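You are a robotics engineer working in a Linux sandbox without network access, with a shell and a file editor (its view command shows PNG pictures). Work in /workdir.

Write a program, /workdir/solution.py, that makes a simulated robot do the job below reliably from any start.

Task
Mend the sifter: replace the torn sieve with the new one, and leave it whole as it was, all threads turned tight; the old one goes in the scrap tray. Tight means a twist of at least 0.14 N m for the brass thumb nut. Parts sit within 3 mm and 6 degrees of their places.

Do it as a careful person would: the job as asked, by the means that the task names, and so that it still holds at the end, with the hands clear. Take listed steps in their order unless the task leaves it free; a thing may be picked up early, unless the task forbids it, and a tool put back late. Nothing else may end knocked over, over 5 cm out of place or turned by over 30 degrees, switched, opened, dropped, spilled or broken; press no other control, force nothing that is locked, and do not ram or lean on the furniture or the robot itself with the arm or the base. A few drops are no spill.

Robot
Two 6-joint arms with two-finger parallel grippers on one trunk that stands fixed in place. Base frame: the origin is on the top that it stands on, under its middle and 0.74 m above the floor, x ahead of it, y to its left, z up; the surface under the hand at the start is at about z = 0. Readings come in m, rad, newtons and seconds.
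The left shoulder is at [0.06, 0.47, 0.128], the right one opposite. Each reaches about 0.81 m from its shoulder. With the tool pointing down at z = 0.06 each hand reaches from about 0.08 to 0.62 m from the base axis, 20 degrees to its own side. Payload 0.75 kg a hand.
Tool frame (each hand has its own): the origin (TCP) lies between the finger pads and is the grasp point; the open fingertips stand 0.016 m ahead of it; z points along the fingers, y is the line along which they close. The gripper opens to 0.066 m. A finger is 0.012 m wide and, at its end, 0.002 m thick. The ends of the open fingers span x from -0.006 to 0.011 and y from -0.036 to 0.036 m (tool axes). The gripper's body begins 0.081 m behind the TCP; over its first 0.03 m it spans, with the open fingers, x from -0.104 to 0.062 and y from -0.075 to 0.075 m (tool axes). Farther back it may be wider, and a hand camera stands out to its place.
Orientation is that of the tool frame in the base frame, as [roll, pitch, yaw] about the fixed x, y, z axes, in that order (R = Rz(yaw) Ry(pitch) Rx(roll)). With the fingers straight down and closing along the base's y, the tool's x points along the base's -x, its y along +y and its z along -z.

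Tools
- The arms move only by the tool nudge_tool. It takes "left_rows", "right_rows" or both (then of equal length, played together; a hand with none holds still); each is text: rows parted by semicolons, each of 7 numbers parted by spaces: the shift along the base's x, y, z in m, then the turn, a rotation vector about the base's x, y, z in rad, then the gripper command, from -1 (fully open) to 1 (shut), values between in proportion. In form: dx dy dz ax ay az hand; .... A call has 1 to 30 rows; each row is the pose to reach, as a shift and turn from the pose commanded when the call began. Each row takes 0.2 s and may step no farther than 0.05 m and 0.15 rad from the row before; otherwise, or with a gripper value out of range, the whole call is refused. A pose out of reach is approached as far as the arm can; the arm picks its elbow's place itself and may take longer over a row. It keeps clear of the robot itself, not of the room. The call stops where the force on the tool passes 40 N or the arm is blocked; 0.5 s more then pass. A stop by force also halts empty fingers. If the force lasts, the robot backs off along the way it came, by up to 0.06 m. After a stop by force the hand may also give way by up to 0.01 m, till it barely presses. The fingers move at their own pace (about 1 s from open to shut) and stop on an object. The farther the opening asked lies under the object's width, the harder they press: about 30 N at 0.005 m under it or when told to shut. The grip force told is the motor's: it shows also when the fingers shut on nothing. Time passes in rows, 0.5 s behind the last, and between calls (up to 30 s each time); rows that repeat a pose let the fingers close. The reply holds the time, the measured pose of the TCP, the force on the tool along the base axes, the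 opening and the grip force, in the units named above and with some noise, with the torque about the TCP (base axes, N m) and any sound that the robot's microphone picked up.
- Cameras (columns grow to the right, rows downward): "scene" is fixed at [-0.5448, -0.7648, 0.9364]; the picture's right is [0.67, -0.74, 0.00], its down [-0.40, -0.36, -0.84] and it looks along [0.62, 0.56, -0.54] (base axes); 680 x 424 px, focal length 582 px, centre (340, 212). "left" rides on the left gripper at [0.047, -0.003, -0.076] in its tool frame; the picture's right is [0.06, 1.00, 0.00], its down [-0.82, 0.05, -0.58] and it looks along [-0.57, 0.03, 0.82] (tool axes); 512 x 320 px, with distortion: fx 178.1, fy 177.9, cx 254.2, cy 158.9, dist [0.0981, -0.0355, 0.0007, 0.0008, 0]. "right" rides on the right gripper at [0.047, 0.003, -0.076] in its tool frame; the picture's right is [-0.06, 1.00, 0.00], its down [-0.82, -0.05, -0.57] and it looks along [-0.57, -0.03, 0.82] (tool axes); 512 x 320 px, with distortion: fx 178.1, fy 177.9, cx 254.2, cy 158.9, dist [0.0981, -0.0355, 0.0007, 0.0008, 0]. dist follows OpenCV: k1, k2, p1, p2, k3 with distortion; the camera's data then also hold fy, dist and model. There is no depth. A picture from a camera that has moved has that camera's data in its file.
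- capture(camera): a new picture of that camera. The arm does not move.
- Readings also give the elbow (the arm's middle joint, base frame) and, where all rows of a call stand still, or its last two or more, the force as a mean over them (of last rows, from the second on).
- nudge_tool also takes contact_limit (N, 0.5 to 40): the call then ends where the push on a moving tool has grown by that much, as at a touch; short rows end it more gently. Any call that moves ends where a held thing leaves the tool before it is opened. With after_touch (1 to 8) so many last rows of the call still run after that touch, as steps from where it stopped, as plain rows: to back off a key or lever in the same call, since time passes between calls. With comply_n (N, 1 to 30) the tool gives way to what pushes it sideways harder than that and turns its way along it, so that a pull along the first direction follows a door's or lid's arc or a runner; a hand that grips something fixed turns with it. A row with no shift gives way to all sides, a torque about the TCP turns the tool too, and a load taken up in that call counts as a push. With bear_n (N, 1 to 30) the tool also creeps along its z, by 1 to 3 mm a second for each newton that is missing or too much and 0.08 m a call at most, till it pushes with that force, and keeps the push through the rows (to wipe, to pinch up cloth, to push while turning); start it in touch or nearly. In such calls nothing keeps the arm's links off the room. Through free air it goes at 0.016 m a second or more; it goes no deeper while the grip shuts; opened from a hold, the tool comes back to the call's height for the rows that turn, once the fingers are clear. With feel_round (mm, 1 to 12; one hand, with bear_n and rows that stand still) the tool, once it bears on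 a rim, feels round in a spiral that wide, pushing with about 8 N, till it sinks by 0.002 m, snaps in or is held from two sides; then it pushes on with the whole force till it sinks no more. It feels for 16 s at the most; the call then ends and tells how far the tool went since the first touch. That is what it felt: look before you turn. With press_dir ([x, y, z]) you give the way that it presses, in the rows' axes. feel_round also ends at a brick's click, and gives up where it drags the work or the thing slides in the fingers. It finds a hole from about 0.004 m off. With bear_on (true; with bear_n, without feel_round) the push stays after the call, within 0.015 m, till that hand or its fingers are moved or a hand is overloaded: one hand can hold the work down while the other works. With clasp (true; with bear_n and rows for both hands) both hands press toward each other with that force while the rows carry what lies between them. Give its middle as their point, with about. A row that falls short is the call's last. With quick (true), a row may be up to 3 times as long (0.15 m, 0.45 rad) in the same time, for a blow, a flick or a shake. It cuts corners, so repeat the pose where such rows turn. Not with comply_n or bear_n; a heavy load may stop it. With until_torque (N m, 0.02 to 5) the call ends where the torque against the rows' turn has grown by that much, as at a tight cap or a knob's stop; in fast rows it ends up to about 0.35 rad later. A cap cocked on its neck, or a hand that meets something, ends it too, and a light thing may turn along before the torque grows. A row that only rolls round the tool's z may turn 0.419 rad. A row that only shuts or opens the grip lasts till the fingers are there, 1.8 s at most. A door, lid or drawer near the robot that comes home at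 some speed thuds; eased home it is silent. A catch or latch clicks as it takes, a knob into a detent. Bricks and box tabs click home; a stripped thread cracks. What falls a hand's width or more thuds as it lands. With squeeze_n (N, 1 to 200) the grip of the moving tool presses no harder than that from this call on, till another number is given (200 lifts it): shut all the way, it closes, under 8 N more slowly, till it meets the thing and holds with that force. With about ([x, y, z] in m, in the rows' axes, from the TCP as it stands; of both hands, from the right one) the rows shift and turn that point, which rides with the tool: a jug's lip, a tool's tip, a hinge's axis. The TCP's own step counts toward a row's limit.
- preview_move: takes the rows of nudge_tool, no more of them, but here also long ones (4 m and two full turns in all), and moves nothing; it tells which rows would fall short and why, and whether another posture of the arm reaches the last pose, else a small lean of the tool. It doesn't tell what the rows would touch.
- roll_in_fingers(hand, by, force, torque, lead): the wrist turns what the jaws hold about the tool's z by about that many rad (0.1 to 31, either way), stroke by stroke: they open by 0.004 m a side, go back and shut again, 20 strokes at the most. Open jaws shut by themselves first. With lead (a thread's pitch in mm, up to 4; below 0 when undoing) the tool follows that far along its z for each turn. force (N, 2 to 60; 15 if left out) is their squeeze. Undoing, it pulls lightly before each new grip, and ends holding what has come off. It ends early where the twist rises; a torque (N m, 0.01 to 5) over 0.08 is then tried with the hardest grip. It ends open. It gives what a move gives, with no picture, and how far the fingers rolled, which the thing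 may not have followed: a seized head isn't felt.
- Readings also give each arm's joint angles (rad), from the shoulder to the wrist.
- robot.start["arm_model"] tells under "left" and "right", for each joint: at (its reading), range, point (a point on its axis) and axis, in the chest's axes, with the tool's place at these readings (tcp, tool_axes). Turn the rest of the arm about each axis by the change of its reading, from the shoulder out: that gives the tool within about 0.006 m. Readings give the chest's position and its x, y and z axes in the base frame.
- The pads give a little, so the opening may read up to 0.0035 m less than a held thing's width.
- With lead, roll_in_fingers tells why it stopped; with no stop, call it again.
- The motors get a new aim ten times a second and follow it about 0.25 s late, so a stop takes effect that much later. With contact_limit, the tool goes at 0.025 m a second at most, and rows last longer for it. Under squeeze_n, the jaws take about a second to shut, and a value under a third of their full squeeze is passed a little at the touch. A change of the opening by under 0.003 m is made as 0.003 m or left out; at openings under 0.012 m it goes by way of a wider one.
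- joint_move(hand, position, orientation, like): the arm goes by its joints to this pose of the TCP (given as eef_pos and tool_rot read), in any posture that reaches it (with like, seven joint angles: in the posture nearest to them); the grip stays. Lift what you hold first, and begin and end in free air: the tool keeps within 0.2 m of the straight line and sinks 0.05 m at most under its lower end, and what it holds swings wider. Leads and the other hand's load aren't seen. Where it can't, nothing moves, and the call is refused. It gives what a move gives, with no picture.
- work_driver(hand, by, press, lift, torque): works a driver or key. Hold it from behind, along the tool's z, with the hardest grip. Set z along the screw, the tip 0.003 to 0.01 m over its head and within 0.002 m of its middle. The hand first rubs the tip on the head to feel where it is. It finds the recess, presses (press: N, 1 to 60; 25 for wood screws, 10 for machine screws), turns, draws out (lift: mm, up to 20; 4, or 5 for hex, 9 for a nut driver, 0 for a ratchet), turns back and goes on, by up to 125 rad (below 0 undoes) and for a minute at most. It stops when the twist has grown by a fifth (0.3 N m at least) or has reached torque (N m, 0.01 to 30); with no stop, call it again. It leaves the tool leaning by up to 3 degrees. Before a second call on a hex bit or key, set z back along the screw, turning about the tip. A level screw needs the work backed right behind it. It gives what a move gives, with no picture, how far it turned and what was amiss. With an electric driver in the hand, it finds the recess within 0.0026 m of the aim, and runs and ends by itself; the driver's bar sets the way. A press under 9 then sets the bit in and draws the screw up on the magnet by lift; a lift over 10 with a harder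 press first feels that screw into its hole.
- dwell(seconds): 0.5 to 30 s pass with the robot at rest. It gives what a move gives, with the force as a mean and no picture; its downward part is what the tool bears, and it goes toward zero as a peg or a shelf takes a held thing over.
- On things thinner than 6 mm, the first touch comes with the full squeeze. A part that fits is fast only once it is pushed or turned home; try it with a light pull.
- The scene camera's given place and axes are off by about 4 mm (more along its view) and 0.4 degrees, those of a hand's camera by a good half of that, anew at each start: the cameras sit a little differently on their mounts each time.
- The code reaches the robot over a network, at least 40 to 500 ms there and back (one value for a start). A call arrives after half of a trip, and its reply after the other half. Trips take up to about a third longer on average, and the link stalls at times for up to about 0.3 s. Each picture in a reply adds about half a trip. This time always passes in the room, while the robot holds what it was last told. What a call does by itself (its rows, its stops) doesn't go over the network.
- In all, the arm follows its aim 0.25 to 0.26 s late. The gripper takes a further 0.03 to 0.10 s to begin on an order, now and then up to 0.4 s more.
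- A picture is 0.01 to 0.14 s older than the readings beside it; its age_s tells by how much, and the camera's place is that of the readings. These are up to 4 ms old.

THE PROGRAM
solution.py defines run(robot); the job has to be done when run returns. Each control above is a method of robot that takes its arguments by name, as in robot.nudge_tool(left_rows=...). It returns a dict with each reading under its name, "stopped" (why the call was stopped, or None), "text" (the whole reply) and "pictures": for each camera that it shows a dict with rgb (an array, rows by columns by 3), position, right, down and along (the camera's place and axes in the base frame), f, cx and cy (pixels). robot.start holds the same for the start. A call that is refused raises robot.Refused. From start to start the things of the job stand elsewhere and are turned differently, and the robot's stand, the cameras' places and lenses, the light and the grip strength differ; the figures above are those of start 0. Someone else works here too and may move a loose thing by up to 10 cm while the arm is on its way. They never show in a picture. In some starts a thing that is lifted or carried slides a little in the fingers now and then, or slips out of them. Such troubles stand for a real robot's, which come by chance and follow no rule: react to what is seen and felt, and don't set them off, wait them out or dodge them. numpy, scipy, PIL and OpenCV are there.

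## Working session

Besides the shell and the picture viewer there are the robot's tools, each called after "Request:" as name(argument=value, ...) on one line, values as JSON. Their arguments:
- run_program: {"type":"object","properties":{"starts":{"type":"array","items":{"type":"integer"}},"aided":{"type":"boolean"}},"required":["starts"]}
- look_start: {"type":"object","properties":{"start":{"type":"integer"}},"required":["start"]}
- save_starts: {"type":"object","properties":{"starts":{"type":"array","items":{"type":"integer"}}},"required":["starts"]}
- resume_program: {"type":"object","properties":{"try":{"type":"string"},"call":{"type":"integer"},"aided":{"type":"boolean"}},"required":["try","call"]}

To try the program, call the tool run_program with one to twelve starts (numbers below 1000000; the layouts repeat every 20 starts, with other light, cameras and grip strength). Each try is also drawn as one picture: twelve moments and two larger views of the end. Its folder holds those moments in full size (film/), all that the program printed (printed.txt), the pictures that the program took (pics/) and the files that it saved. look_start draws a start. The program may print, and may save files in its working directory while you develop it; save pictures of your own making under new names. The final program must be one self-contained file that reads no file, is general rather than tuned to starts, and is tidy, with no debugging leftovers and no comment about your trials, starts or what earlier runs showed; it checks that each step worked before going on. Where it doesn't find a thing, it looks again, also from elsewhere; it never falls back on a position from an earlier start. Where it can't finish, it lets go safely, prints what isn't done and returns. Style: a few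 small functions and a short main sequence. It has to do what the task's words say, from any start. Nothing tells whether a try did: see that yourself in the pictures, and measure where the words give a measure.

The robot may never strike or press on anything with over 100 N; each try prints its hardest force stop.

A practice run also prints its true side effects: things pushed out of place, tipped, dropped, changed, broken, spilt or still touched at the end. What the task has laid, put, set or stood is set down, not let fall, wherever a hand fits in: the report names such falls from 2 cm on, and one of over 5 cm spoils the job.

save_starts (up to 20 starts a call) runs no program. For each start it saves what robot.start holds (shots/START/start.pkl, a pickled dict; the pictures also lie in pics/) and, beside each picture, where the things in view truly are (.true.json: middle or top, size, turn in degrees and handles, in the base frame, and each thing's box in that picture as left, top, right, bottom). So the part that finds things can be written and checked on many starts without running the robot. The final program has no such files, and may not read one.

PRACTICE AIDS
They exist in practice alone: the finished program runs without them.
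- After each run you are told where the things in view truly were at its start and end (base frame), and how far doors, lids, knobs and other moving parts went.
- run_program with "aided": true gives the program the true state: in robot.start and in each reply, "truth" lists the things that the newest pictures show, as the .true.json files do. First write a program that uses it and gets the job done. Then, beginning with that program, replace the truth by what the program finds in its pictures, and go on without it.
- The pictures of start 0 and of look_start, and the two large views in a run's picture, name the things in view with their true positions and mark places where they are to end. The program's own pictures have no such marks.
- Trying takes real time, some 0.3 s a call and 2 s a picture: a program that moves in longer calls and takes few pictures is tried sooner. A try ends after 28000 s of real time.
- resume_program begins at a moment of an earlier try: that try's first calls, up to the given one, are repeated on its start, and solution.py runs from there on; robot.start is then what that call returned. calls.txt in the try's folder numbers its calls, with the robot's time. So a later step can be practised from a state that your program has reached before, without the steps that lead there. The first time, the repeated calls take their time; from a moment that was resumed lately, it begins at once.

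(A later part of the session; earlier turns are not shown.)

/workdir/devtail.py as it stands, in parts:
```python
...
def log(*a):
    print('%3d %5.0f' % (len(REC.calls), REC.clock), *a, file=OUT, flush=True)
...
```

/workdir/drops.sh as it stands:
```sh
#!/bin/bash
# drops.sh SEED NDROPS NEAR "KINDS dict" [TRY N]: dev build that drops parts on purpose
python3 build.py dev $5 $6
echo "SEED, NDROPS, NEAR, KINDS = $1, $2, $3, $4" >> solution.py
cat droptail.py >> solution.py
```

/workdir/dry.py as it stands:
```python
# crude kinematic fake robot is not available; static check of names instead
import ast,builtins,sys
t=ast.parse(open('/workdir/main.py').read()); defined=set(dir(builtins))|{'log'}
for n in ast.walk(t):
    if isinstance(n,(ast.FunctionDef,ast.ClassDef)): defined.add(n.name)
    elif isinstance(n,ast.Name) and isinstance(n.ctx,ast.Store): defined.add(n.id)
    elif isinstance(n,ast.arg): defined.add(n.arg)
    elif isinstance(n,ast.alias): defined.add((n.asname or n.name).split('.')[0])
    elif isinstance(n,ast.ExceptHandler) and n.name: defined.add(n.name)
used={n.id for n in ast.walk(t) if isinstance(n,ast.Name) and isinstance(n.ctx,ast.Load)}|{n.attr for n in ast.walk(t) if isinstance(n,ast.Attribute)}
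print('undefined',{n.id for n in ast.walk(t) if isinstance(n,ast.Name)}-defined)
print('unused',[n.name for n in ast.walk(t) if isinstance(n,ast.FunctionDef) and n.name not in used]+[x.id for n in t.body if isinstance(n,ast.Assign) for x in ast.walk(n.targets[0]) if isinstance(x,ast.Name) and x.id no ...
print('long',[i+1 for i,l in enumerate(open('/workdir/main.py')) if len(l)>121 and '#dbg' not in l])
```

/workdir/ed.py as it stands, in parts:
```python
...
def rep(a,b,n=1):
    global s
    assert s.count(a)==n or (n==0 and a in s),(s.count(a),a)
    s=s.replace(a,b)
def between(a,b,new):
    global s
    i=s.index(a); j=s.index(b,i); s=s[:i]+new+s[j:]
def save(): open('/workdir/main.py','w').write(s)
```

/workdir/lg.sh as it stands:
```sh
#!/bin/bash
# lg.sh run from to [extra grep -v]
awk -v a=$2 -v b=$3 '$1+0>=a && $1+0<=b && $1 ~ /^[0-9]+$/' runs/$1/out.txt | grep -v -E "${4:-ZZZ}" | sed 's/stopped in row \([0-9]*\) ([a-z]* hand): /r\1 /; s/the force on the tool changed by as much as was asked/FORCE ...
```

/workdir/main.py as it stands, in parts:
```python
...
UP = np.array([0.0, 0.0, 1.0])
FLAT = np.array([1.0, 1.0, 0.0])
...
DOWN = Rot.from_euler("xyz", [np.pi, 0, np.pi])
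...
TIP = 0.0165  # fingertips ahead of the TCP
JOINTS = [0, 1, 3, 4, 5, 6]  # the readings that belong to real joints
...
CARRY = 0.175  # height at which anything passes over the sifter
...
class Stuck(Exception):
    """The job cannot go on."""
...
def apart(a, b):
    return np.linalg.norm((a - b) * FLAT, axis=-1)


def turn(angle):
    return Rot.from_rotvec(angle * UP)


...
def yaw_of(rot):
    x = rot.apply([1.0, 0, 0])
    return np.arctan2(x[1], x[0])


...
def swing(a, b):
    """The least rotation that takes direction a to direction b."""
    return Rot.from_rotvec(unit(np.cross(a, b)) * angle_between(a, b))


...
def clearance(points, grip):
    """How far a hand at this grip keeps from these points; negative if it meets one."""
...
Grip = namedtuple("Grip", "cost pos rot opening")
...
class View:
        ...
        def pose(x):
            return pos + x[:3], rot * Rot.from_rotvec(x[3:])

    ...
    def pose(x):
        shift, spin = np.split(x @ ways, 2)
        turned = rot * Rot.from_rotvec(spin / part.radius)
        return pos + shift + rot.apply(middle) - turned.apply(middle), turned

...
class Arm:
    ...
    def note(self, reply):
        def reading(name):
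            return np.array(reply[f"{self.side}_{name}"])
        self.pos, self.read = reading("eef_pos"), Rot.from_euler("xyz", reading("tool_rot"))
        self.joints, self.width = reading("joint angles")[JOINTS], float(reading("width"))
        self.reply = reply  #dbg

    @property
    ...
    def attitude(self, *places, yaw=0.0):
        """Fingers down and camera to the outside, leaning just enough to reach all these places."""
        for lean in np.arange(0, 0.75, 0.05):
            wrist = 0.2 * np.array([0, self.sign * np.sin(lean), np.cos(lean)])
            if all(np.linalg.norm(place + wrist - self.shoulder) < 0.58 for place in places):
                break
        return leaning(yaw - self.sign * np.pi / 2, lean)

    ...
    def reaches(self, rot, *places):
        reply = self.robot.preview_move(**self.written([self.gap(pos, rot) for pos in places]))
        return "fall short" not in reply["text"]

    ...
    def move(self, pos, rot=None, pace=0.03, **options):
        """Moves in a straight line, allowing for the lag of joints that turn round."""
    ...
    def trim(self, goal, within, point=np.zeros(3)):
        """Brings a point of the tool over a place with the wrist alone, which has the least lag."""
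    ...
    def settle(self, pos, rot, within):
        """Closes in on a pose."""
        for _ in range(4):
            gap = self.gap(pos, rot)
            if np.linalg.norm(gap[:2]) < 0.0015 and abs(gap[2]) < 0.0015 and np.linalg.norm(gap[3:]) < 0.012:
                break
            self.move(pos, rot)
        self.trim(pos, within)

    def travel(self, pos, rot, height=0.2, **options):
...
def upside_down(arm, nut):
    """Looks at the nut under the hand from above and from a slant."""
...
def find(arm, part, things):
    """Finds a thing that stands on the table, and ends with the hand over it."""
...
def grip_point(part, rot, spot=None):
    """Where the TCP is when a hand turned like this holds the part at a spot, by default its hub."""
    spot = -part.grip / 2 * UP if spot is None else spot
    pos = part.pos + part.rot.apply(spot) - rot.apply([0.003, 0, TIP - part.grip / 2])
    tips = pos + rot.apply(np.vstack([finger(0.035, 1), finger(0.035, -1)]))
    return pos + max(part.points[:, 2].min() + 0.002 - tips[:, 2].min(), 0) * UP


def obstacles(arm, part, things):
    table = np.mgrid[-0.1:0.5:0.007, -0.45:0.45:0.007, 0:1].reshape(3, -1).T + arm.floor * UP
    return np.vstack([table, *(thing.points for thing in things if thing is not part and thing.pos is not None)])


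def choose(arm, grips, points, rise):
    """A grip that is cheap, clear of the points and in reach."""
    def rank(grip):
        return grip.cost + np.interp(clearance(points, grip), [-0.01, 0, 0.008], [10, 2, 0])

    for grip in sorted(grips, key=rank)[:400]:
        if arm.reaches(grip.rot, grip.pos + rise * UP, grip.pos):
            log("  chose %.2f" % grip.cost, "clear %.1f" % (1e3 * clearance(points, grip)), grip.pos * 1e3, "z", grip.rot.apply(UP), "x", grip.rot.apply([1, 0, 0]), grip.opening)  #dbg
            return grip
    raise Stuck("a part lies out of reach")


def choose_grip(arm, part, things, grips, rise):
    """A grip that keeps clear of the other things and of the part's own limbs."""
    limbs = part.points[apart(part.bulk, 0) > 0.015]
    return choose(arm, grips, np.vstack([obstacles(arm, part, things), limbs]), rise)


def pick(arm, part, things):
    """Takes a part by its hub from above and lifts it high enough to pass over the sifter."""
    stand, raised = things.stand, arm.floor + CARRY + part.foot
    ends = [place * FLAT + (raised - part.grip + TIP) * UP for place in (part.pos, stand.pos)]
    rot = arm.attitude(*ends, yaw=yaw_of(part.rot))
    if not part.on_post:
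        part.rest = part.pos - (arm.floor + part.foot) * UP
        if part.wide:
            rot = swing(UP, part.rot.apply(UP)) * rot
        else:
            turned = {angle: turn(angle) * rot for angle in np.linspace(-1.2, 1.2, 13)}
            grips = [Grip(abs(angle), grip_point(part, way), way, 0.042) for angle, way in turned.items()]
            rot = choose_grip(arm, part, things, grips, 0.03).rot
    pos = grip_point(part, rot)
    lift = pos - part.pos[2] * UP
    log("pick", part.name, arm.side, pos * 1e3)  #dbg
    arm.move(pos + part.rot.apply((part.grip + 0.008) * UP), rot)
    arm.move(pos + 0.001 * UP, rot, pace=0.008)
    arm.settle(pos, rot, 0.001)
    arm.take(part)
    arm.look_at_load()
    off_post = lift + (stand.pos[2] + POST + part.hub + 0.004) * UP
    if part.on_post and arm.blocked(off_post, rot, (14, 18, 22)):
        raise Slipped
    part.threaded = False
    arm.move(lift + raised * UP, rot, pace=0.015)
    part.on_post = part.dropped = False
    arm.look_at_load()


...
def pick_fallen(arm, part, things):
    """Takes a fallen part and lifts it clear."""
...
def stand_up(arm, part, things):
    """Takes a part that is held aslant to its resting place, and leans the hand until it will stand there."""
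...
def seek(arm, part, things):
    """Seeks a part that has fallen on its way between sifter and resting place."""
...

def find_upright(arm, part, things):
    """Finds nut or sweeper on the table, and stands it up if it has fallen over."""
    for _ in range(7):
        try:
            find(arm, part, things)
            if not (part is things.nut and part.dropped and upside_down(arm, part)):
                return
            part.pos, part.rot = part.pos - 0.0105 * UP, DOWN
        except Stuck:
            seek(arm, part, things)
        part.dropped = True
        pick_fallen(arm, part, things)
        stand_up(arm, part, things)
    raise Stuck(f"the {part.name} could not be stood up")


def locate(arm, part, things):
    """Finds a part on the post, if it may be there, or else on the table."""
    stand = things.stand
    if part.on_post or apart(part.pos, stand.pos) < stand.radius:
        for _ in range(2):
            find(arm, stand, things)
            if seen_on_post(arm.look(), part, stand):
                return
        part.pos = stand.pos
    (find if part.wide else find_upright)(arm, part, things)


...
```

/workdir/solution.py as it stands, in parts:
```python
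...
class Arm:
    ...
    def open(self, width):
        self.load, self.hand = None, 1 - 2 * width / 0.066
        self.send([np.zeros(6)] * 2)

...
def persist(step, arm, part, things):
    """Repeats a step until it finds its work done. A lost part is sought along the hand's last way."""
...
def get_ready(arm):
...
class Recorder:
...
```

```bash
cd /workdir && python3 - <<'E'
from ed import *
rep('''        self.joints, self.width = reading("joint angles")[JOINTS], float(reading("width"))
''', '''        self.joints, self.width = reading("joint angles")[JOINTS], float(reading("width"))
        self.resting = reading("wrist_force")[2] > 15
''')
rep('''        """Closes in on a pose."""
        for _ in range(4):
            gap = self.gap(pos, rot)
            if np.linalg.norm(gap[:2]) < 0.0015 and abs(gap[2]) < 0.0015 and np.linalg.norm(gap[3:]) < 0.012:
                break
            self.move(pos, rot)
        self.trim(pos, within)
''', '''        """Closes in on a pose, unless the hand comes to rest on something."""
        for _ in range(4):
            for _ in range(4):
                gap = self.gap(pos, rot)
                if self.resting:
                    return
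                if np.linalg.norm(gap[:2]) < 0.0015 and abs(gap[2]) < 0.0015 and np.linalg.norm(gap[3:]) < 0.012:
                    break
                self.move(pos, rot)
            self.trim(pos, within)
            if abs(pos[2] - self.pos[2]) < 0.003:
                return
''')
between('def choose(arm, grips, points, rise):', '    pos = grip_point(part, rot)\n    lift', '''def choose(arm, grips, points, rise):
    """A grip that is cheap, clear of the points and in reach."""
    def rank(grip):
        return grip.cost + np.interp(clearance(points, grip), [-0.01, 0, 0.008], [10, 2, 0])

    for grip in sorted(grips, key=rank)[:400]:
        if arm.reaches(grip.rot, grip.pos + rise * UP, grip.pos):
            log("  chose %.2f" % grip.cost, "clear %.1f" % (1e3 * clearance(points, grip)), grip.pos * 1e3, "z", grip.rot.apply(UP), "x", grip.rot.apply([1, 0, 0]), grip.opening)  #dbg
            return grip
    raise Stuck("a part lies out of reach")


def lifting_attitude(arm, part, stand):
    """An attitude in which the hand can carry the part high, where it is and over the sifter."""
    height = arm.floor + CARRY + part.foot - part.grip + TIP
    return arm.attitude(*(place * FLAT + height * UP for place in (part.pos, stand.pos)), yaw=yaw_of(part.rot))


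def upright_grips(arm, part, stand):
    for angle in np.linspace(-1.2, 1.2, 13):
        rot = turn(angle) * lifting_attitude(arm, part, stand)
        yield Grip(abs(angle), grip_point(part, rot), rot, 0.042)


def has_room(arm, part, things):
    """Whether the hand can get at a standing part from above."""
    points = obstacles(arm, part, things)
    return any(clearance(points, grip) > 0.002 and arm.reaches(grip.rot, grip.pos + 0.03 * UP, grip.pos)
               for grip in upright_grips(arm, part, things.stand))


def choose_grip(arm, part, things, grips, rise):
    """A grip that keeps clear of the other things and of the part's own limbs."""
    limbs = part.points[apart(part.bulk, 0) > 0.015]
    return choose(arm, grips, np.vstack([obstacles(arm, part, things), limbs]), rise)


def pick(arm, part, things):
    """Takes a part by its hub from above and lifts it high enough to pass over the sifter."""
    stand, raised = things.stand, arm.floor + CARRY + part.foot
    rot = lifting_attitude(arm, part, stand)
    if not part.on_post:
        part.rest = part.pos - (arm.floor + part.foot) * UP
        if part.wide:
            rot = swing(UP, part.rot.apply(UP)) * rot
        else:
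            rot = choose_grip(arm, part, things, upright_grips(arm, part, stand), 0.03).rot
''')
between('def find_upright(arm, part, things):', 'def locate(', '''def find_upright(arm, part, things):
    """Finds nut or sweeper on the table. If it has fallen over or is hemmed in, stands it at its resting place."""
    for _ in range(7):
        try:
            find(arm, part, things)
            if part is things.nut and part.dropped and upside_down(arm, part):
                part.pos, part.rot = part.pos - 0.0105 * UP, DOWN
            elif apart(part.pos, part.rest) < 0.02 or has_room(arm, part, things):
                return
        except Stuck:
            seek(arm, part, things)
        part.dropped = True
        pick_fallen(arm, part, things)
        stand_up(arm, part, things)
    raise Stuck(f"the {part.name} could not be stood up")


''')
save()
E
python3 dry.py; sed -n '/^def choose(/,/^def holds/p' main.py; cat ed.py
```

```text
undefined set()
unused ['run', '__init__', '__init__']
long []
def choose(arm, grips, points, rise):
    """A grip that is cheap, clear of the points and in reach."""
    def rank(grip):
        return grip.cost + np.interp(clearance(points, grip), [-0.01, 0, 0.008], [10, 2, 0])

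    for grip in sorted(grips, key=rank)[:400]:
        if arm.reaches(grip.rot, grip.pos + rise * UP, grip.pos):
            log("  chose %.2f" % grip.cost, "clear %.1f" % (1e3 * clearance(points, grip)), grip.pos * 1e3, "z", grip.rot.apply(UP), "x", grip.rot.apply([1, 0, 0]), grip.opening)  #dbg
            return grip
    raise Stuck("a part lies out of reach")


def lifting_attitude(arm, part, stand):
    """An attitude in which the hand can carry the part high, where it is and over the sifter."""
    height = arm.floor + CARRY + part.foot - part.grip + TIP
    return arm.attitude(*(place * FLAT + height * UP for place in (part.pos, stand.pos)), yaw=yaw_of(part.rot))


def upright_grips(arm, part, stand):
    for angle in np.linspace(-1.2, 1.2, 13):
        rot = turn(angle) * lifting_attitude(arm, part, stand)
        yield Grip(abs(angle), grip_point(part, rot), rot, 0.042)


def has_room(arm, part, things):
    """Whether the hand can get at a standing part from above."""
    points = obstacles(arm, part, things)
    return any(clearance(points, grip) > 0.002 and arm.reaches(grip.rot, grip.pos + 0.03 * UP, grip.pos)
               for grip in upright_grips(arm, part, things.stand))


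def choose_grip(arm, part, things, grips, rise):
    """A grip that keeps clear of the other things and of the part's own limbs."""
    limbs = part.points[apart(part.bulk, 0) > 0.015]
    return choose(arm, grips, np.vstack([obstacles(arm, part, things), limbs]), rise)


def pick(arm, part, things):
    """Takes a part by its hub from above and lifts it high enough to pass over the sifter."""
    stand, raised = things.stand, arm.floor + CARRY + part.foot
    rot = lifting_attitude(arm, part, stand)
    if not part.on_post:
        part.rest = part.pos - (arm.floor + part.foot) * UP
        if part.wide:
            rot = swing(UP, part.rot.apply(UP)) * rot
        else:
            rot = choose_grip(arm, part, things, upright_grips(arm, part, stand), 0.03).rot
    pos = grip_point(part, rot)
    lift = pos - part.pos[2] * UP
    log("pick", part.name, arm.side, pos * 1e3)  #dbg
    arm.move(pos + part.rot.apply((part.grip + 0.008) * UP), rot)
    arm.move(pos + 0.001 * UP, rot, pace=0.008)
    arm.settle(pos, rot, 0.001)
    arm.take(part)
    arm.look_at_load()
    off_post = lift + (stand.pos[2] + POST + part.hub + 0.004) * UP
    if part.on_post and arm.blocked(off_post, rot, (14, 18, 22)):
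        raise Slipped
    part.threaded = False
    arm.move(lift + raised * UP, rot, pace=0.015)
    part.on_post = part.dropped = False
    arm.look_at_load()


def holds(part):
# usage: from ed import *; rep(a,b); save()
s=open('/workdir/main.py').read()
def rep(a,b,n=1):
    global s
    assert s.count(a)==n or (n==0 and a in s),(s.count(a),a)
    s=s.replace(a,b)
def between(a,b,new):
    global s
    i=s.index(a); j=s.index(b,i); s=s[:i]+new+s[j:]
def save(): open('/workdir/main.py','w').write(s)
```

```bash
cd /workdir && sed -i 's/clearance(points, grip) > 0.002 and arm.reaches/clearance(points, grip) > 0.001 and arm.reaches/' main.py && cat build.py dev.py devtail.py; sed -n 312,318p runs/027_start44/calls.txt | cut -c1-200
```

```text
import sys
src=open('/workdir/main.py').read()
if sys.argv[1]=='clean':
    out=''.join(l for l in src.splitlines(True) if not l.rstrip().endswith('#dbg'))
else:
    out=src+open('/workdir/devtail.py').read()+'RESUME = %r\n'%((sys.argv[2],int(sys.argv[3])) if len(sys.argv)>2 else None,)
open('/workdir/solution.py','w').write(out)
import pickle
class Done(BaseException): pass
class Recorder:
    def __init__(s,robot,resume=None):
        s.robot=robot; s.calls=[]; s.old=[]; s.Refused=robot.Refused if robot else type('Refused',(Exception,),{})
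        if resume:
            s.start,old=pickle.load(open(f'/workdir/runs/{resume[0]}/rec.pkl','rb')); s.old=old[:resume[1]]
        else: s.start=robot.start
    def __getattr__(s,name):
        def call(**k):
            i=len(s.calls)
            if i<len(s.old):
                assert s.old[i][0]==name,(i,name,s.old[i][0]); r=s.old[i][2]
            elif s.robot is None: raise Done()
            else: r=getattr(s.robot,name)(**k)
            s.calls.append((name,k,r)); return r
        return call
    def save(s): pickle.dump((s.start,s.calls),open('rec.pkl','wb'))


# ---- dev only
import pickle, traceback
np.set_printoptions(suppress=True, precision=2, linewidth=200, sign=' ')
_run = run
REC = None
OUT = None
def log(*a):
    print('%3d %5.0f' % (len(REC.calls), REC.clock), *a, file=OUT, flush=True)
class Done(BaseException): pass
class Recorder:
    def __init__(s, robot, resume=None):
        s.robot = robot; s.calls = []; s.old = []; s.clock = 0; s.npic = 0
        s.Refused = robot.Refused if robot else type('Refused', (Exception,), {})
        if resume:
            s.start, old = pickle.load(open(f'/workdir/runs/{resume[0]}/rec.pkl', 'rb')); s.old = old[:resume[1]]
        else: s.start = robot.start
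    def __getattr__(s, name):
        def call(**k):
            i = len(s.calls)
            if i < len(s.old):
                assert s.old[i][0] == name, (i, name, s.old[i][0]); r = s.old[i][2]
            elif s.robot is None: raise Done()
            else: r = getattr(s.robot, name)(**k)
            s.calls.append((name, k, r)); s.clock = r.get('clock', s.clock)
            for l in r['text'].split('\n'):
                if any(w in l for w in ('thud', 'crack', 'click', 'sound', 'heard')): log('    SOUND', l[:200])
            if r.get('truth') and name == 'capture':
                log('      T', *['%s %s %s %s' % (t['name'].split()[-1 if 'sieve' not in t['name'] else 0], np.round(np.array(t['centre']) * 1e3).astype(int).tolist(), t['yaw'], t['tilt']) for t in r['truth'] if t['name'] in ('brass thumb nut', 'yellow sweeper', 'new sieve', 'torn sieve')])
            return r
        return call
def run(robot, out='out.txt'):
    global REC, OUT
    REC = Recorder(robot, RESUME); OUT = open(out, 'w')
    try: _run(REC)
    except Exception: log(traceback.format_exc()); raise
    finally:
        if robot: pickle.dump((REC.start, REC.calls), open('rec.pkl', 'wb'))
312 517.0 s capture
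313 519.9 s nudge_tool
314 522.4 s nudge_tool
315 524.2 s nudge_tool
316 525.9 s nudge_tool
317 528.1 s nudge_tool
318 528.4 s capture
```

```bash
cd /workdir && cat > jump44.py <<'E'
# ---- dev only: resumes with the nut lying near the sifter
def mend(left, right, things):
    stand, tray, nut, sweeper, torn, new = things
    left.open(0.066); get_ready(left); find(left, stand, things)
    for p in (new, sweeper): p.pos, p.on_post, p.done = stand.pos + p.seat * UP, True, True
    sweeper.heading, sweeper.rest, torn.done = 0.0, np.array([0.09, 0.14, 0]), True
    nut.pos, nut.rest, nut.dropped, nut.on_post, nut.threaded = np.array([0.2, 0.12, 0.01]), np.array([0.06, 0.235, 0]), True, False, False
    persist(put_on, left, nut, things)
_R = Recorder.__init__
def _i(s, robot, resume=None):
    _R(s, robot); s.start = {**pickle.load(open('/workdir/runs/027_start44/rec.pkl', 'rb'))[0], **robot.start}
Recorder.__init__ = _i
E
python3 build.py dev && cat jump44.py >> solution.py
```

```text
(no output)
```

Request:
resume_program(try="027_start44", call=317, aided=true)

```text
start 44: the program ran to its end; ended at 825 s after 178 calls; force stops 0; side effects: none; picture: runs/028_start44/film.png
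truly, at the start (base frame, m): new sieve middle [0.208, 0.228, 0.02], turned 10.0 degrees; yellow sweeper middle [0.315, 0.042, 0.104], turned -90.0 degrees; brass thumb nut middle [0.315, 0.04, 0.132], turned -90.0 degrees; torn sieve middle [0.315, 0.04, 0.084], turned -90.0 degrees; scrap tray top [0.32, -0.18, 0.004], turned -90.0 degrees; sifter stand middle [0.315, 0.04, 0.068], turned -90.0 degrees; scrap tray middle [0.32, -0.18, 0.015], turned -90.0 degrees; filling nozzle middle [0.261, 0.404, 0.025], turned -65.0 degrees; leaflet middle [0.568, 0.024, 0.133], turned -85.0 degrees; black push cap middle [0.375, 0.415, 0.011], turned -90.0 degrees; pump barrel middle [0.255, 0.5, 0.043], turned -90.0 degrees; white piston middle [0.375, 0.5, 0.059], turned -90.0 degrees
truly, at the end (base frame, m): new sieve middle [0.315, 0.04, 0.084], turned 11.0 degrees; yellow sweeper middle [0.315, 0.042, 0.104], turned -91.0 degrees; brass thumb nut middle [0.315, 0.04, 0.132], turned 30.0 degrees; torn sieve middle [0.324, -0.179, 0.024], turned -90.0 degrees; scrap tray top [0.32, -0.18, 0.004], turned -90.0 degrees; filling nozzle middle [0.261, 0.404, 0.025], turned -65.0 degrees; pump barrel middle [0.255, 0.5, 0.043], turned -90.0 degrees; scrap tray middle [0.32, -0.18, 0.015], turned -90.0 degrees; black push cap middle [0.375, 0.415, 0.011], turned -90.0 degrees; white piston middle [0.375, 0.5, 0.059], turned -90.0 degrees; sifter stand middle [0.315, 0.04, 0.068], turned -90.0 degrees
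```

```bash
cd /workdir && ./lg.sh 028_start44 0 999 | grep -E "chose|near q|lifted|SLIP|screw|stopped|lowered|SOUND|pick" | cut -c1-170
```

```text
 24 570 chose 0.34 clear 4.4 [205.94 122.92 19.5 ] z [0.03 -0.3 -0.95] x [-0.08 0.95 -0.3 ] 0.04
 28 578 near q 0.97 [3.54 -0.48 0.68] axis [-0. 0. 1.] shift [0. -0. -0.]
 35 591 lifted q 0.80 w 0.0255
 37 594 chose 0.01 clear 4.3 [58.58 235.33 18.45] z [0.01 -0.29 -0.96] x [-0.04 0.96 -0.29] 0.05
 40 600 stopped: r6 FORCE (line) [59.2 234.1 19.9] [-0.3, -0.8, 1.5]
 41 601 stopped: r2 FORCE (line) [59.2 234.1 19.8] [-0.7, 1.2, 1.3]
 58 626 chose 0.00 clear 5.6 [55.76 231.25 18.47] z [0. 0. -1.] x [-0. 1. -0.] 0.042
 58 626 pick thumb nut left [55.76 231.25 18.47]
 78 653 lowered 8 [0. 0.65 -2.78] [2.3, -5.0, 0.5]
 81 656 lowered 8 [-0.77 0.66 0.89] [2.4, -3.5, 0.8]
 99 681 screw 0 False False wound 2.62 w 0.0255 [0.16, -0.07, 0.06] [0.0, 3.0, 2.4]
109 699 screw 1 False False wound 2.62 w 0.0267 [-0.01, -0.09, 0.09] [-0.3, -1.5, -1.9]
118 716 screw 2 False False wound 2.60 w 0.0253 [0.03, 0.0, 0.09] [0.7, -2.3, -2.1]
126 730 screw 3 False False wound 2.61 w 0.0255 [0.1, 0.0, 0.06] [-5.5, 10.2, 4.3]
133 744 screw 4 False False wound 2.61 w 0.0272 [0.05, 0.01, 0.08] [0.8, -5.0, -1.9]
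141 762 screw 5 False False wound 2.60 w 0.0255 [-0.11, -0.08, 0.06] [-0.5, 1.2, -1.1]
151 782 screw 6 False False wound 2.62 w 0.0272 [-0.03, -0.11, 0.07] [-1.1, 0.4, -3.6]
160 797 stopped: r9 the torque grew by the amount asked (meas) [314.8 38.9 141.4] [0.9, 0.8, 0.5]
160 797 screw 7 True False wound -1.28 w 0.0255 [-0.01, 0.01, -0.22] [0.9, 0.8, 0.5]
169 809 stopped: r3 the torque grew by the amount asked (meas) [314.3 39.5 139. ] [0.2, -0.7, 2.1]
169 809 screw 8 False True wound -2.49 w 0.0265 [0.04, -0.03, -0.14] [0.2, -0.7, 2.1]
```

```bash
cd /workdir && cat > tmp/slips.py <<'E'
import pickle, glob, numpy as np
np.set_printoptions(precision=0, suppress=True, linewidth=200)
n=0
for d in sorted(glob.glob('runs/02[04567]_*')):
    try: start, calls = pickle.load(open(d+'/rec.pkl','rb'))[:2]
    except Exception: continue
    n+=1; path=0; last=None
    for i,c in enumerate(calls):
        if c[0]!='nudge_tool': continue
        sd='left' if 'left_rows' in c[1] else 'right'
        p=np.array(c[2][sd+'_eef_pos'])
        if 'squeeze_n' in c[1]: path=0; p0=p; t0=c[2]['clock']
        elif last is not None: path+=np.linalg.norm(p-last)
        last=p
        rows=c[1][sd+'_rows'].split(';')
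        if 'left the tool' in (c[2]['stopped'] or '') and float(rows[-1].split()[-1])==1 and 'until_torque' not in c[1]:
            print(d[5:], i+1, 'path %.0f'%(path*1e3), 'dt %.0f'%(c[2]['clock']-t0), p0*1e3, (p-p0)*1e3)
print(n)
E
python3 tmp/slips.py
```

```text
020_start19 172 path 107 dt 5 [268. -20. 133.] [  2.   4. 107.]
020_start22 109 path 180 dt 6 [314.  33. 150.] [-99.  86.  49.]
020_start25 69 path 2 dt 4 [311.  -6. 156.] [-1.  0.  2.]
024_start12 205 path 472 dt 9 [315. -11. 126.] [-226. -131.   18.]
024_start13 370 path 106 dt 3 [  59. -239.   19.] [  2.  -2. 106.]
024_start14 117 path 161 dt 6 [317. -62. 150.] [-95. -67.  49.]
024_start14 173 path 32 dt 3 [317. -64. 137.] [ 0.  2. 32.]
024_start14 241 path 0 dt 0 [ 284. -106.   97.] [0. 0. 0.]
024_start8 324 path 87 dt 3 [276. 206.  34.] [-1.  2. 87.]
025_start16 221 path 20 dt 2 [281. -56. 105.] [-5.  2. 20.]
025_start16 572 path 0 dt 0 [315. -20. 158.] [0. 0. 0.]
025_start17 117 path 46 dt 4 [262.  37. 153.] [ 1. -2. 46.]
025_start17 173 path 316 dt 7 [263.  36. 131.] [-174.  100.  117.]
025_start17 1139 path 60 dt 2 [ 90. 140.  60.] [ 0.  2. 60.]
025_start17 1361 path 65 dt 2 [ 55. 248.  20.] [ 1.  6. 65.]
025_start6 169 path 106 dt 5 [261.  -5. 132.] [  1.   4. 106.]
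025_start6 380 path 125 dt 3 [  75. -127.   62.] [ -1.   1. 125.]
026_start17 217 path 60 dt 2 [259. 244.  37.] [-4.  4. 60.]
026_start17 230 path 117 dt 3 [256. 250.  37.] [ -2.   3. 117.]
026_start17 357 path 72 dt 3 [207.  68. 131.] [ 2. -3. 72.]
026_start17 494 path 60 dt 2 [ 61. 236.  24.] [ 1.  5. 59.]
026_start29 248 path 69 dt 2 [230. 211.  36.] [-1.  3. 68.]
026_start30 193 path 51 dt 4 [317. -10.  96.] [ 0.  0. 51.]
026_start30 255 path 175 dt 4 [288. 196.  34.] [  2.   0. 175.]
026_start30 269 path 110 dt 3 [293. 199.  33.] [ -1.   2. 110.]
026_start30 285 path 172 dt 4 [292. 200.  36.] [  1.  -2. 172.]
027_start42 158 path 71 dt 2 [192. 132.  20.] [-1.  2. 71.]
027_start45 210 path 118 dt 7 [311.  -2. 101.] [ -1.   2. 118.]
027_start45 275 path 181 dt 4 [288. 227.  37.] [ -0.  -2. 181.]
027_start46 401 path 64 dt 2 [  55. -240.   22.] [ 2. -4. 64.]
027_start52 176 path 110 dt 6 [315. -10. 128.] [  1.   4. 110.]
027_start52 646 path 117 dt 3 [  87. -138.   57.] [ -1.  -2. 117.]
60
```

```bash
cd /workdir && cp main.py main_028.py && ./drops.sh 15 2 0.6 "{('take_off','thumb nut'):2,('put_on','thumb nut'):2,('take_off','sweeper'):2,('put_on','sweeper'):1,('put_on','new sieve'):1,('scrap','torn sieve'):1.5}" && sed -i 's/% 2:$/% 4 == 0:/' solution.py && tail -4 solution.py
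```

```text
    r = _upside(arm, nut)
    if not COUNT.get('flip') and zlib.crc32(np.asarray(arm.robot.start['pictures']['scene']['rgb']).tobytes()) % 4 == 0:
        COUNT['flip'] = 1; log('DROP forced flip'); return True
    return r
```

Request:
run_program(starts=[48,49,51,53,54,55,56,57,58,59,60,63], aided=true)

```text
start 48: the program ran to its end; ended at 562 s after 296 calls; force stops 0; side effects: sifter torn was dropped, not set down; picture: runs/029_start48/film.png
truly, at the start (base frame, m): new sieve middle [0.264, 0.26, 0.02], turned 126.0 degrees; yellow sweeper middle [0.265, 0.042, 0.104], turned -90.0 degrees; brass thumb nut middle [0.265, 0.04, 0.132], turned -90.0 degrees; torn sieve middle [0.265, 0.04, 0.084], turned -90.0 degrees; scrap tray top [0.27, -0.18, 0.004], turned -90.0 degrees; sifter stand middle [0.265, 0.04, 0.068], turned -90.0 degrees; scrap tray middle [0.27, -0.18, 0.015], turned -90.0 degrees; leaflet middle [0.522, -0.1, 0.133], turned -82.0 degrees; filling nozzle middle [0.211, 0.404, 0.025], turned -65.0 degrees; black push cap middle [0.325, 0.415, 0.011], turned -90.0 degrees; white piston middle [0.325, 0.5, 0.059], turned -90.0 degrees; pump barrel middle [0.205, 0.5, 0.043], turned -90.0 degrees
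truly, at the end (base frame, m): new sieve middle [0.264, 0.26, 0.02], turned 126.0 degrees; yellow sweeper middle [0.092, 0.133, 0.034], turned -92.0 degrees; brass thumb nut middle [0.061, 0.233, 0.007], turned 21.0 degrees; torn sieve middle [0.247, -0.209, 0.024], turned 73.0 degrees; scrap tray top [0.27, -0.18, 0.004], turned -90.0 degrees; filling nozzle middle [0.211, 0.404, 0.025], turned -65.0 degrees; scrap tray middle [0.27, -0.18, 0.015], turned -90.0 degrees; black push cap middle [0.325, 0.415, 0.011], turned -90.0 degrees; sifter stand middle [0.265, 0.04, 0.068], turned -90.0 degrees; leaflet middle [0.522, -0.1, 0.133], turned -82.0 degrees
Stopped: the torn sieve was not found
Not done: the thumb nut is not back on the post and tight
Not done: the sweeper is not back on the new sieve
Not done: the torn sieve is not in the scrap tray
Not done: the new sieve is not in the sifter

start 49: the program ran to its end; ended at 702 s after 508 calls; force stops 0; side effects: none; picture: runs/029_start49/film.png
truly, at the start (base frame, m): new sieve middle [0.229, 0.209, 0.02], turned 139.0 degrees; yellow sweeper middle [0.265, -0.008, 0.104], turned -90.0 degrees; brass thumb nut middle [0.265, -0.01, 0.132], turned -90.0 degrees; torn sieve middle [0.265, -0.01, 0.084], turned -90.0 degrees; scrap tray top [0.27, -0.23, 0.004], turned -90.0 degrees; sifter stand middle [0.265, -0.01, 0.068], turned -90.0 degrees; leaflet middle [0.486, -0.075, 0.133], turned -91.0 degrees; scrap tray middle [0.27, -0.23, 0.015], turned -90.0 degrees; filling nozzle middle [0.211, 0.354, 0.025], turned -65.0 degrees; black push cap middle [0.325, 0.365, 0.011], turned -90.0 degrees; pump barrel middle [0.205, 0.45, 0.043], turned -90.0 degrees; white piston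 middle [0.325, 0.45, 0.059], turned -90.0 degrees
truly, at the end (base frame, m): new sieve middle [0.265, -0.009, 0.084], turned 140.0 degrees; yellow sweeper middle [0.265, -0.008, 0.104], turned -90.0 degrees; brass thumb nut middle [0.265, -0.01, 0.132], turned 27.0 degrees; torn sieve middle [0.27, -0.231, 0.024], turned -90.0 degrees; scrap tray top [0.27, -0.23, 0.004], turned -90.0 degrees; filling nozzle middle [0.211, 0.354, 0.025], turned -65.0 degrees; pump barrel middle [0.205, 0.45, 0.043], turned -90.0 degrees; black push cap middle [0.325, 0.365, 0.011], turned -90.0 degrees; scrap tray middle [0.27, -0.23, 0.015], turned -90.0 degrees; white piston middle [0.325, 0.45, 0.059], turned -90.0 degrees; sifter stand middle [0.265, -0.01, 0.068], turned -90.0 degrees; leaflet middle [0.486, -0.075, 0.133], turned -91.0 degrees; valve holder middle [0.18, 0.64, 0.009], turned -90.0 degrees; filler base middle [0.295, 0.64, 0.035], turned -90.0 degrees

start 51: the program ran to its end; ended at 793 s after 473 calls; force stops 0; side effects: sifter torn was dropped, not set down; picture: runs/029_start51/film.png
truly, at the start (base frame, m): new sieve middle [0.375, 0.188, 0.02], turned -8.0 degrees; yellow sweeper middle [0.315, -0.008, 0.104], turned -90.0 degrees; brass thumb nut middle [0.315, -0.01, 0.132], turned -90.0 degrees; torn sieve middle [0.315, -0.01, 0.084], turned -90.0 degrees; scrap tray top [0.32, -0.23, 0.004], turned -90.0 degrees; scrap tray middle [0.32, -0.23, 0.015], turned -90.0 degrees; sifter stand middle [0.315, -0.01, 0.068], turned -90.0 degrees; filling nozzle middle [0.261, 0.354, 0.025], turned -65.0 degrees; black push cap middle [0.375, 0.365, 0.011], turned -90.0 degrees; leaflet middle [0.606, -0.018,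 0.133], turned -91.0 degrees; pump barrel middle [0.255, 0.45, 0.043], turned -90.0 degrees; white piston middle [0.375, 0.45, 0.059], turned -90.0 degrees
truly, at the end (base frame, m): new sieve middle [0.315, -0.01, 0.084], turned -12.0 degrees; yellow sweeper middle [0.315, -0.008, 0.104], turned -90.0 degrees; brass thumb nut middle [0.315, -0.01, 0.132], turned 100.0 degrees; torn sieve middle [0.322, -0.228, 0.024], turned -90.0 degrees; scrap tray top [0.32, -0.23, 0.004], turned -90.0 degrees; filling nozzle middle [0.261, 0.354, 0.025], turned -65.0 degrees; pump barrel middle [0.255, 0.45, 0.043], turned -90.0 degrees; scrap tray middle [0.32, -0.23, 0.015], turned -90.0 degrees; black push cap middle [0.375, 0.365, 0.011], turned -90.0 degrees; white piston middle [0.375, 0.45, 0.059], turned -90.0 degrees; sifter stand middle [0.315, -0.01, 0.068], turned -90.0 degrees

start 53: the program ran to its end; ended at 1486 s after 926 calls; force stops 0; side effects: none; picture: runs/029_start53/film.png
truly, at the start (base frame, m): new sieve middle [0.305, 0.153, 0.02], turned -80.0 degrees; yellow sweeper middle [0.315, -0.058, 0.104], turned -90.0 degrees; brass thumb nut middle [0.315, -0.06, 0.132], turned -90.0 degrees; torn sieve middle [0.315, -0.06, 0.084], turned -90.0 degrees; scrap tray top [0.32, -0.28, 0.004], turned -90.0 degrees; sifter stand middle [0.315, -0.06, 0.068], turned -90.0 degrees; scrap tray middle [0.32, -0.28, 0.015], turned -90.0 degrees; leaflet middle [0.553, -0.077, 0.133], turned -92.0 degrees; filling nozzle middle [0.261, 0.304, 0.025], turned -65.0 degrees; black push cap middle [0.375, 0.315, 0.011], turned -90.0 degrees; pump barrel middle [0.255, 0.4, 0.043], turned -90.0 degrees; white piston middle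 [0.375, 0.4, 0.059], turned -90.0 degrees
truly, at the end (base frame, m): new sieve middle [0.318, -0.062, 0.084], turned -81.0 degrees; yellow sweeper middle [0.318, -0.06, 0.104], turned -94.0 degrees; brass thumb nut middle [0.317, -0.062, 0.132], turned 71.0 degrees; torn sieve middle [0.317, -0.278, 0.024], turned -90.0 degrees; scrap tray top [0.32, -0.28, 0.004], turned -90.0 degrees; filling nozzle middle [0.261, 0.304, 0.025], turned -65.0 degrees; pump barrel middle [0.255, 0.4, 0.043], turned -90.0 degrees; scrap tray middle [0.32, -0.28, 0.015], turned -90.0 degrees; white piston middle [0.375, 0.4, 0.059], turned -90.0 degrees; black push cap middle [0.375, 0.315, 0.011], turned -90.0 degrees; sifter stand middle [0.317, -0.062, 0.068], turned -93.0 degrees; valve holder middle [0.23, 0.59, 0.009], turned -90.0 degrees; filler base middle [0.345, 0.59, 0.035], turned -90.0 degrees

start 54: the program ran to its end; ended at 1102 s after 753 calls; force stops 0; side effects: none; picture: runs/029_start54/film.png
truly, at the start (base frame, m): new sieve middle [0.363, 0.126, 0.02], turned 179.0 degrees; yellow sweeper middle [0.315, -0.058, 0.104], turned -90.0 degrees; brass thumb nut middle [0.315, -0.06, 0.132], turned -90.0 degrees; torn sieve middle [0.315, -0.06, 0.084], turned -90.0 degrees; scrap tray top [0.32, -0.28, 0.004], turned -90.0 degrees; white piston middle [0.375, 0.4, 0.059], turned -90.0 degrees; sifter stand middle [0.315, -0.06, 0.068], turned -90.0 degrees; filler base middle [0.345, 0.59, 0.035], turned -90.0 degrees; scrap tray middle [0.32, -0.28, 0.015], turned -90.0 degrees; leaflet middle [0.604, 0.59, 0.133], turned -90.0 degrees; black push cap middle [0.375, 0.315, 0.011], turned -90.0 degrees; filling nozzle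 middle [0.261, 0.304, 0.025], turned -65.0 degrees; cream hopper middle [0.365, 0.8, 0.06], turned -90.0 degrees; leaflet middle [0.598, -0.001, 0.133], turned -93.0 degrees
truly, at the end (base frame, m): new sieve middle [0.315, -0.059, 0.084], turned 173.0 degrees; yellow sweeper middle [0.315, -0.058, 0.104], turned -89.0 degrees; brass thumb nut middle [0.315, -0.06, 0.132], turned 28.0 degrees; torn sieve middle [0.32, -0.274, 0.024], turned -93.0 degrees; scrap tray top [0.32, -0.28, 0.004], turned -90.0 degrees; filling nozzle middle [0.261, 0.304, 0.025], turned -65.0 degrees; scrap tray middle [0.32, -0.28, 0.015], turned -90.0 degrees; white piston middle [0.375, 0.4, 0.059], turned -90.0 degrees; black push cap middle [0.375, 0.315, 0.011], turned -90.0 degrees; sifter stand middle [0.315, -0.06, 0.068], turned -90.0 degrees

start 55: the program ran to its end; ended at 500 s after 311 calls; force stops 0; side effects: none; picture: runs/029_start55/film.png
truly, at the start (base frame, m): new sieve middle [0.213, 0.149, 0.02], turned -39.0 degrees; yellow sweeper middle [0.265, -0.058, 0.104], turned -90.0 degrees; brass thumb nut middle [0.265, -0.06, 0.132], turned -90.0 degrees; torn sieve middle [0.265, -0.06, 0.084], turned -90.0 degrees; scrap tray top [0.27, -0.28, 0.004], turned -90.0 degrees; sifter stand middle [0.265, -0.06, 0.068], turned -90.0 degrees; scrap tray middle [0.27, -0.28, 0.015], turned -90.0 degrees; leaflet middle [0.536, -0.179, 0.133], turned -82.0 degrees; filling nozzle middle [0.211, 0.304, 0.025], turned -65.0 degrees; black push cap middle [0.325, 0.315, 0.011], turned -90.0 degrees; white piston middle [0.325, 0.4, 0.059], turned -90.0 degrees; pump barrel middle [0.205, 0.4, 0.043], turned -90.0 degrees
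truly, at the end (base frame, m): new sieve middle [0.213, 0.149, 0.02], turned -39.0 degrees; yellow sweeper middle [0.264, -0.059, 0.104], turned -90.0 degrees; brass thumb nut middle [0.265, -0.06, 0.138], turned 25.0 degrees; torn sieve middle [0.264, -0.061, 0.084], turned -90.0 degrees; scrap tray top [0.27, -0.28, 0.004], turned -90.0 degrees; filling nozzle middle [0.211, 0.304, 0.025], turned -65.0 degrees; pump barrel middle [0.205, 0.4, 0.043], turned -90.0 degrees; white piston middle [0.325, 0.4, 0.059], turned -90.0 degrees; black push cap middle [0.325, 0.315, 0.011], turned -90.0 degrees; scrap tray middle [0.27, -0.28, 0.015], turned -90.0 degrees; sifter stand middle [0.265, -0.06, 0.068], turned -90.0 degrees; filler base middle [0.295, 0.59, 0.035], turned -90.0 degrees; leaflet middle [0.536, -0.179, 0.133], turned -82.0 degrees
Stopped: the thumb nut could not be brought to its place
Not done: the thumb nut is not back on the post and tight
Not done: the sweeper is not back on the new sieve
Not done: the torn sieve is not in the scrap tray
Not done: the new sieve is not in the sifter

start 56: the program ran to its end; ended at 1288 s after 657 calls; force stops 0; side effects: none; picture: runs/029_start56/film.png
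truly, at the start (base frame, m): new sieve middle [0.334, 0.214, 0.02], turned 14.0 degrees; yellow sweeper middle [0.315, -0.008, 0.104], turned -90.0 degrees; brass thumb nut middle [0.315, -0.01, 0.132], turned -90.0 degrees; torn sieve middle [0.315, -0.01, 0.084], turned -90.0 degrees; scrap tray top [0.32, -0.23, 0.004], turned -90.0 degrees; sifter stand middle [0.315, -0.01, 0.068], turned -90.0 degrees; scrap tray middle [0.32, -0.23, 0.015], turned -90.0 degrees; filling nozzle middle [0.261, 0.354, 0.025], turned -65.0 degrees; black push cap middle [0.375, 0.365, 0.011], turned -90.0 degrees; leaflet middle [0.594, -0.03, 0.133], turned -96.0 degrees; pump barrel middle [0.255, 0.45, 0.043], turned -90.0 degrees; white piston middle [0.375, 0.45, 0.059], turned -90.0 degrees
truly, at the end (base frame, m): new sieve middle [0.315, -0.01, 0.084], turned 23.0 degrees; yellow sweeper middle [0.315, -0.008, 0.104], turned -91.0 degrees; brass thumb nut middle [0.315, -0.01, 0.132], turned -72.0 degrees; torn sieve middle [0.323, -0.229, 0.024], turned -91.0 degrees; scrap tray top [0.32, -0.23, 0.004], turned -90.0 degrees; filling nozzle middle [0.261, 0.354, 0.025], turned -65.0 degrees; scrap tray middle [0.32, -0.23, 0.015], turned -90.0 degrees; black push cap middle [0.375, 0.365, 0.011], turned -90.0 degrees; white piston middle [0.375, 0.45, 0.059], turned -90.0 degrees; sifter stand middle [0.315, -0.01, 0.068], turned -90.0 degrees

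start 57: the program ran to its end; ended at 899 s after 461 calls; force stops 0; side effects: none; picture: runs/029_start57/film.png
truly, at the start (base frame, m): new sieve middle [0.261, 0.25, 0.02], turned -60.0 degrees; yellow sweeper middle [0.265, 0.042, 0.104], turned -90.0 degrees; brass thumb nut middle [0.265, 0.04, 0.132], turned -90.0 degrees; torn sieve middle [0.265, 0.04, 0.084], turned -90.0 degrees; scrap tray top [0.27, -0.18, 0.004], turned -90.0 degrees; sifter stand middle [0.265, 0.04, 0.068], turned -90.0 degrees; scrap tray middle [0.27, -0.18, 0.015], turned -90.0 degrees; leaflet middle [0.524, 0.145, 0.133], turned -84.0 degrees; filling nozzle middle [0.211, 0.404, 0.025], turned -65.0 degrees; black push cap middle [0.325, 0.415, 0.011], turned -90.0 degrees; white piston middle [0.325, 0.5, 0.059], turned -90.0 degrees; pump barrel middle [0.205, 0.5, 0.043], turned -90.0 degrees
truly, at the end (base frame, m): new sieve middle [0.244, 0.147, 0.067], turned -4.0 degrees; yellow sweeper middle [0.095, 0.142, 0.034], turned -95.0 degrees; torn sieve middle [0.273, -0.17, 0.024], turned -93.0 degrees; scrap tray top [0.27, -0.18, 0.004], turned -90.0 degrees; scrap tray middle [0.27, -0.18, 0.015], turned -90.0 degrees; black push cap middle [0.325, 0.415, 0.011], turned -90.0 degrees; white piston middle [0.325, 0.5, 0.059], turned -90.0 degrees; sifter stand middle [0.265, 0.04, 0.068], turned -90.0 degrees; leaflet middle [0.524, 0.145, 0.133], turned -84.0 degrees
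Stopped: the new sieve was not found
Not done: the thumb nut is not back on the post and tight
Not done: the sweeper is not back on the new sieve
Not done: the new sieve is not in the sifter

start 58: the program ran to its end; ended at 1137 s after 750 calls; force stops 0; side effects: none; picture: runs/029_start58/film.png
truly, at the start (base frame, m): new sieve middle [0.336, 0.185, 0.02], turned -160.0 degrees; yellow sweeper middle [0.315, -0.008, 0.104], turned -90.0 degrees; brass thumb nut middle [0.315, -0.01, 0.132], turned -90.0 degrees; torn sieve middle [0.315, -0.01, 0.084], turned -90.0 degrees; scrap tray top [0.32, -0.23, 0.004], turned -90.0 degrees; sifter stand middle [0.315, -0.01, 0.068], turned -90.0 degrees; scrap tray middle [0.32, -0.23, 0.015], turned -90.0 degrees; filling nozzle middle [0.261, 0.354, 0.025], turned -65.0 degrees; leaflet middle [0.564, 0.04, 0.133], turned -88.0 degrees; black push cap middle [0.375, 0.365, 0.011], turned -90.0 degrees; pump barrel middle [0.255, 0.45, 0.043], turned -90.0 degrees; white piston middle [0.375, 0.45, 0.059], turned -90.0 degrees
truly, at the end (base frame, m): new sieve middle [0.315, -0.009, 0.084], turned -153.0 degrees; yellow sweeper middle [0.315, -0.008, 0.104], turned -91.0 degrees; brass thumb nut middle [0.315, -0.01, 0.132], turned -3.0 degrees; torn sieve middle [0.321, -0.226, 0.024], turned -90.0 degrees; scrap tray top [0.32, -0.23, 0.004], turned -90.0 degrees; filling nozzle middle [0.261, 0.354, 0.025], turned -65.0 degrees; scrap tray middle [0.32, -0.23, 0.015], turned -90.0 degrees; black push cap middle [0.375, 0.365, 0.011], turned -90.0 degrees; sifter stand middle [0.315, -0.01, 0.068], turned -90.0 degrees

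start 59: the program ran to its end; ended at 1169 s after 675 calls; force stops 0; side effects: none; picture: runs/029_start59/film.png
truly, at the start (base frame, m): new sieve middle [0.316, 0.192, 0.02], turned -12.0 degrees; yellow sweeper middle [0.265, -0.008, 0.104], turned -90.0 degrees; brass thumb nut middle [0.265, -0.01, 0.132], turned -90.0 degrees; torn sieve middle [0.265, -0.01, 0.084], turned -90.0 degrees; scrap tray top [0.27, -0.23, 0.004], turned -90.0 degrees; sifter stand middle [0.265, -0.01, 0.068], turned -90.0 degrees; scrap tray middle [0.27, -0.23, 0.015], turned -90.0 degrees; leaflet middle [0.546, -0.107, 0.133], turned -82.0 degrees; filling nozzle middle [0.211, 0.354, 0.025], turned -65.0 degrees; black push cap middle [0.325, 0.365, 0.011], turned -90.0 degrees
truly, at the end (base frame, m): new sieve middle [0.265, -0.009, 0.084], turned -25.0 degrees; yellow sweeper middle [0.079, -0.124, 0.034], turned -87.0 degrees; brass thumb nut middle [0.114, -0.163, 0.013], turned -135.0 degrees; torn sieve middle [0.268, -0.224, 0.024], turned -90.0 degrees; scrap tray top [0.27, -0.23, 0.004], turned -90.0 degrees; filling nozzle middle [0.211, 0.354, 0.025], turned -65.0 degrees; pump barrel middle [0.205, 0.45, 0.043], turned -90.0 degrees; scrap tray middle [0.27, -0.23, 0.015], turned -90.0 degrees; black push cap middle [0.325, 0.365, 0.011], turned -90.0 degrees; white piston middle [0.325, 0.45, 0.059], turned -90.0 degrees; sifter stand middle [0.265, -0.01, 0.068], turned -90.0 degrees; leaflet middle [0.551, -0.104, 0.133], turned -83.0 degrees
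Stopped: the thumb nut was not found
Not done: the thumb nut is not back on the post and tight
Not done: the sweeper is not back on the new sieve

start 60: the program ran to its end; ended at 1386 s after 845 calls; force stops 0; side effects: none; picture: runs/029_start60/film.png
truly, at the start (base frame, m): new sieve middle [0.241, 0.305, 0.02], turned 139.0 degrees; yellow sweeper middle [0.315, 0.092, 0.104], turned -90.0 degrees; brass thumb nut middle [0.315, 0.09, 0.132], turned -90.0 degrees; torn sieve middle [0.315, 0.09, 0.084], turned -90.0 degrees; scrap tray top [0.32, -0.13, 0.004], turned -90.0 degrees; filling nozzle middle [0.261, 0.454, 0.025], turned -65.0 degrees; sifter stand middle [0.315, 0.09, 0.068], turned -90.0 degrees; black push cap middle [0.375, 0.465, 0.011], turned -90.0 degrees; leaflet middle [0.533, 0.085, 0.133], turned -90.0 degrees; pump barrel middle [0.255, 0.55, 0.043], turned -90.0 degrees; white piston middle [0.375, 0.55, 0.059], turned -90.0 degrees; gift box left inner wall middle [0.195, -0.761, 0.001], turned to 0.0 degrees (shut 90.0, open 0.0)
truly, at the end (base frame, m): new sieve middle [0.316, 0.09, 0.084], turned 139.0 degrees; yellow sweeper middle [0.315, 0.092, 0.104], turned -91.0 degrees; brass thumb nut middle [0.315, 0.09, 0.132], turned -68.0 degrees; torn sieve middle [0.324, -0.132, 0.024], turned -89.0 degrees; scrap tray top [0.32, -0.13, 0.004], turned -90.0 degrees; filling nozzle middle [0.261, 0.454, 0.025], turned -65.0 degrees; scrap tray middle [0.32, -0.13, 0.015], turned -90.0 degrees; pump barrel middle [0.255, 0.55, 0.043], turned -90.0 degrees; sifter stand middle [0.315, 0.09, 0.068], turned -90.0 degrees; black push cap middle [0.375, 0.465, 0.011], turned -90.0 degrees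; white piston middle [0.375, 0.55, 0.059], turned -90.0 degrees
truly, parts that move: gift box left inner wall turns from 90 (shut) to 0 (open) degrees: 0 at the start, 0 to 0 on the way, 0 at the end

start 63: the program ran to its end; ended at 920 s after 572 calls; force stops 0; side effects: none; picture: runs/029_start63/film.png
truly, at the start (base frame, m): new sieve middle [0.408, 0.204, 0.02], turned -111.0 degrees; yellow sweeper middle [0.315, -0.008, 0.104], turned -90.0 degrees; brass thumb nut middle [0.315, -0.01, 0.132], turned -90.0 degrees; torn sieve middle [0.315, -0.01, 0.084], turned -90.0 degrees; scrap tray top [0.32, -0.23, 0.004], turned -90.0 degrees; sifter stand middle [0.315, -0.01, 0.068], turned -90.0 degrees; scrap tray middle [0.32, -0.23, 0.015], turned -90.0 degrees; filling nozzle middle [0.261, 0.354, 0.025], turned -65.0 degrees; leaflet middle [0.595, -0.142, 0.133], turned -96.0 degrees; black push cap middle [0.375, 0.365, 0.011], turned -90.0 degrees; pump barrel middle [0.255, 0.45, 0.043], turned -90.0 degrees
truly, at the end (base frame, m): new sieve middle [0.316, -0.01, 0.084], turned -112.0 degrees; yellow sweeper middle [0.315, -0.009, 0.104], turned -92.0 degrees; brass thumb nut middle [0.315, -0.01, 0.132], turned 70.0 degrees; torn sieve middle [0.322, -0.233, 0.024], turned -90.0 degrees; scrap tray top [0.32, -0.23, 0.004], turned -90.0 degrees; filling nozzle middle [0.261, 0.354, 0.025], turned -65.0 degrees; pump barrel middle [0.255, 0.45, 0.043], turned -90.0 degrees; scrap tray middle [0.32, -0.23, 0.015], turned -90.0 degrees; black push cap middle [0.375, 0.365, 0.011], turned -90.0 degrees; white piston middle [0.375, 0.45, 0.059], turned -90.0 degrees; sifter stand middle [0.315, -0.01, 0.068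], turned -90.0 degrees
```

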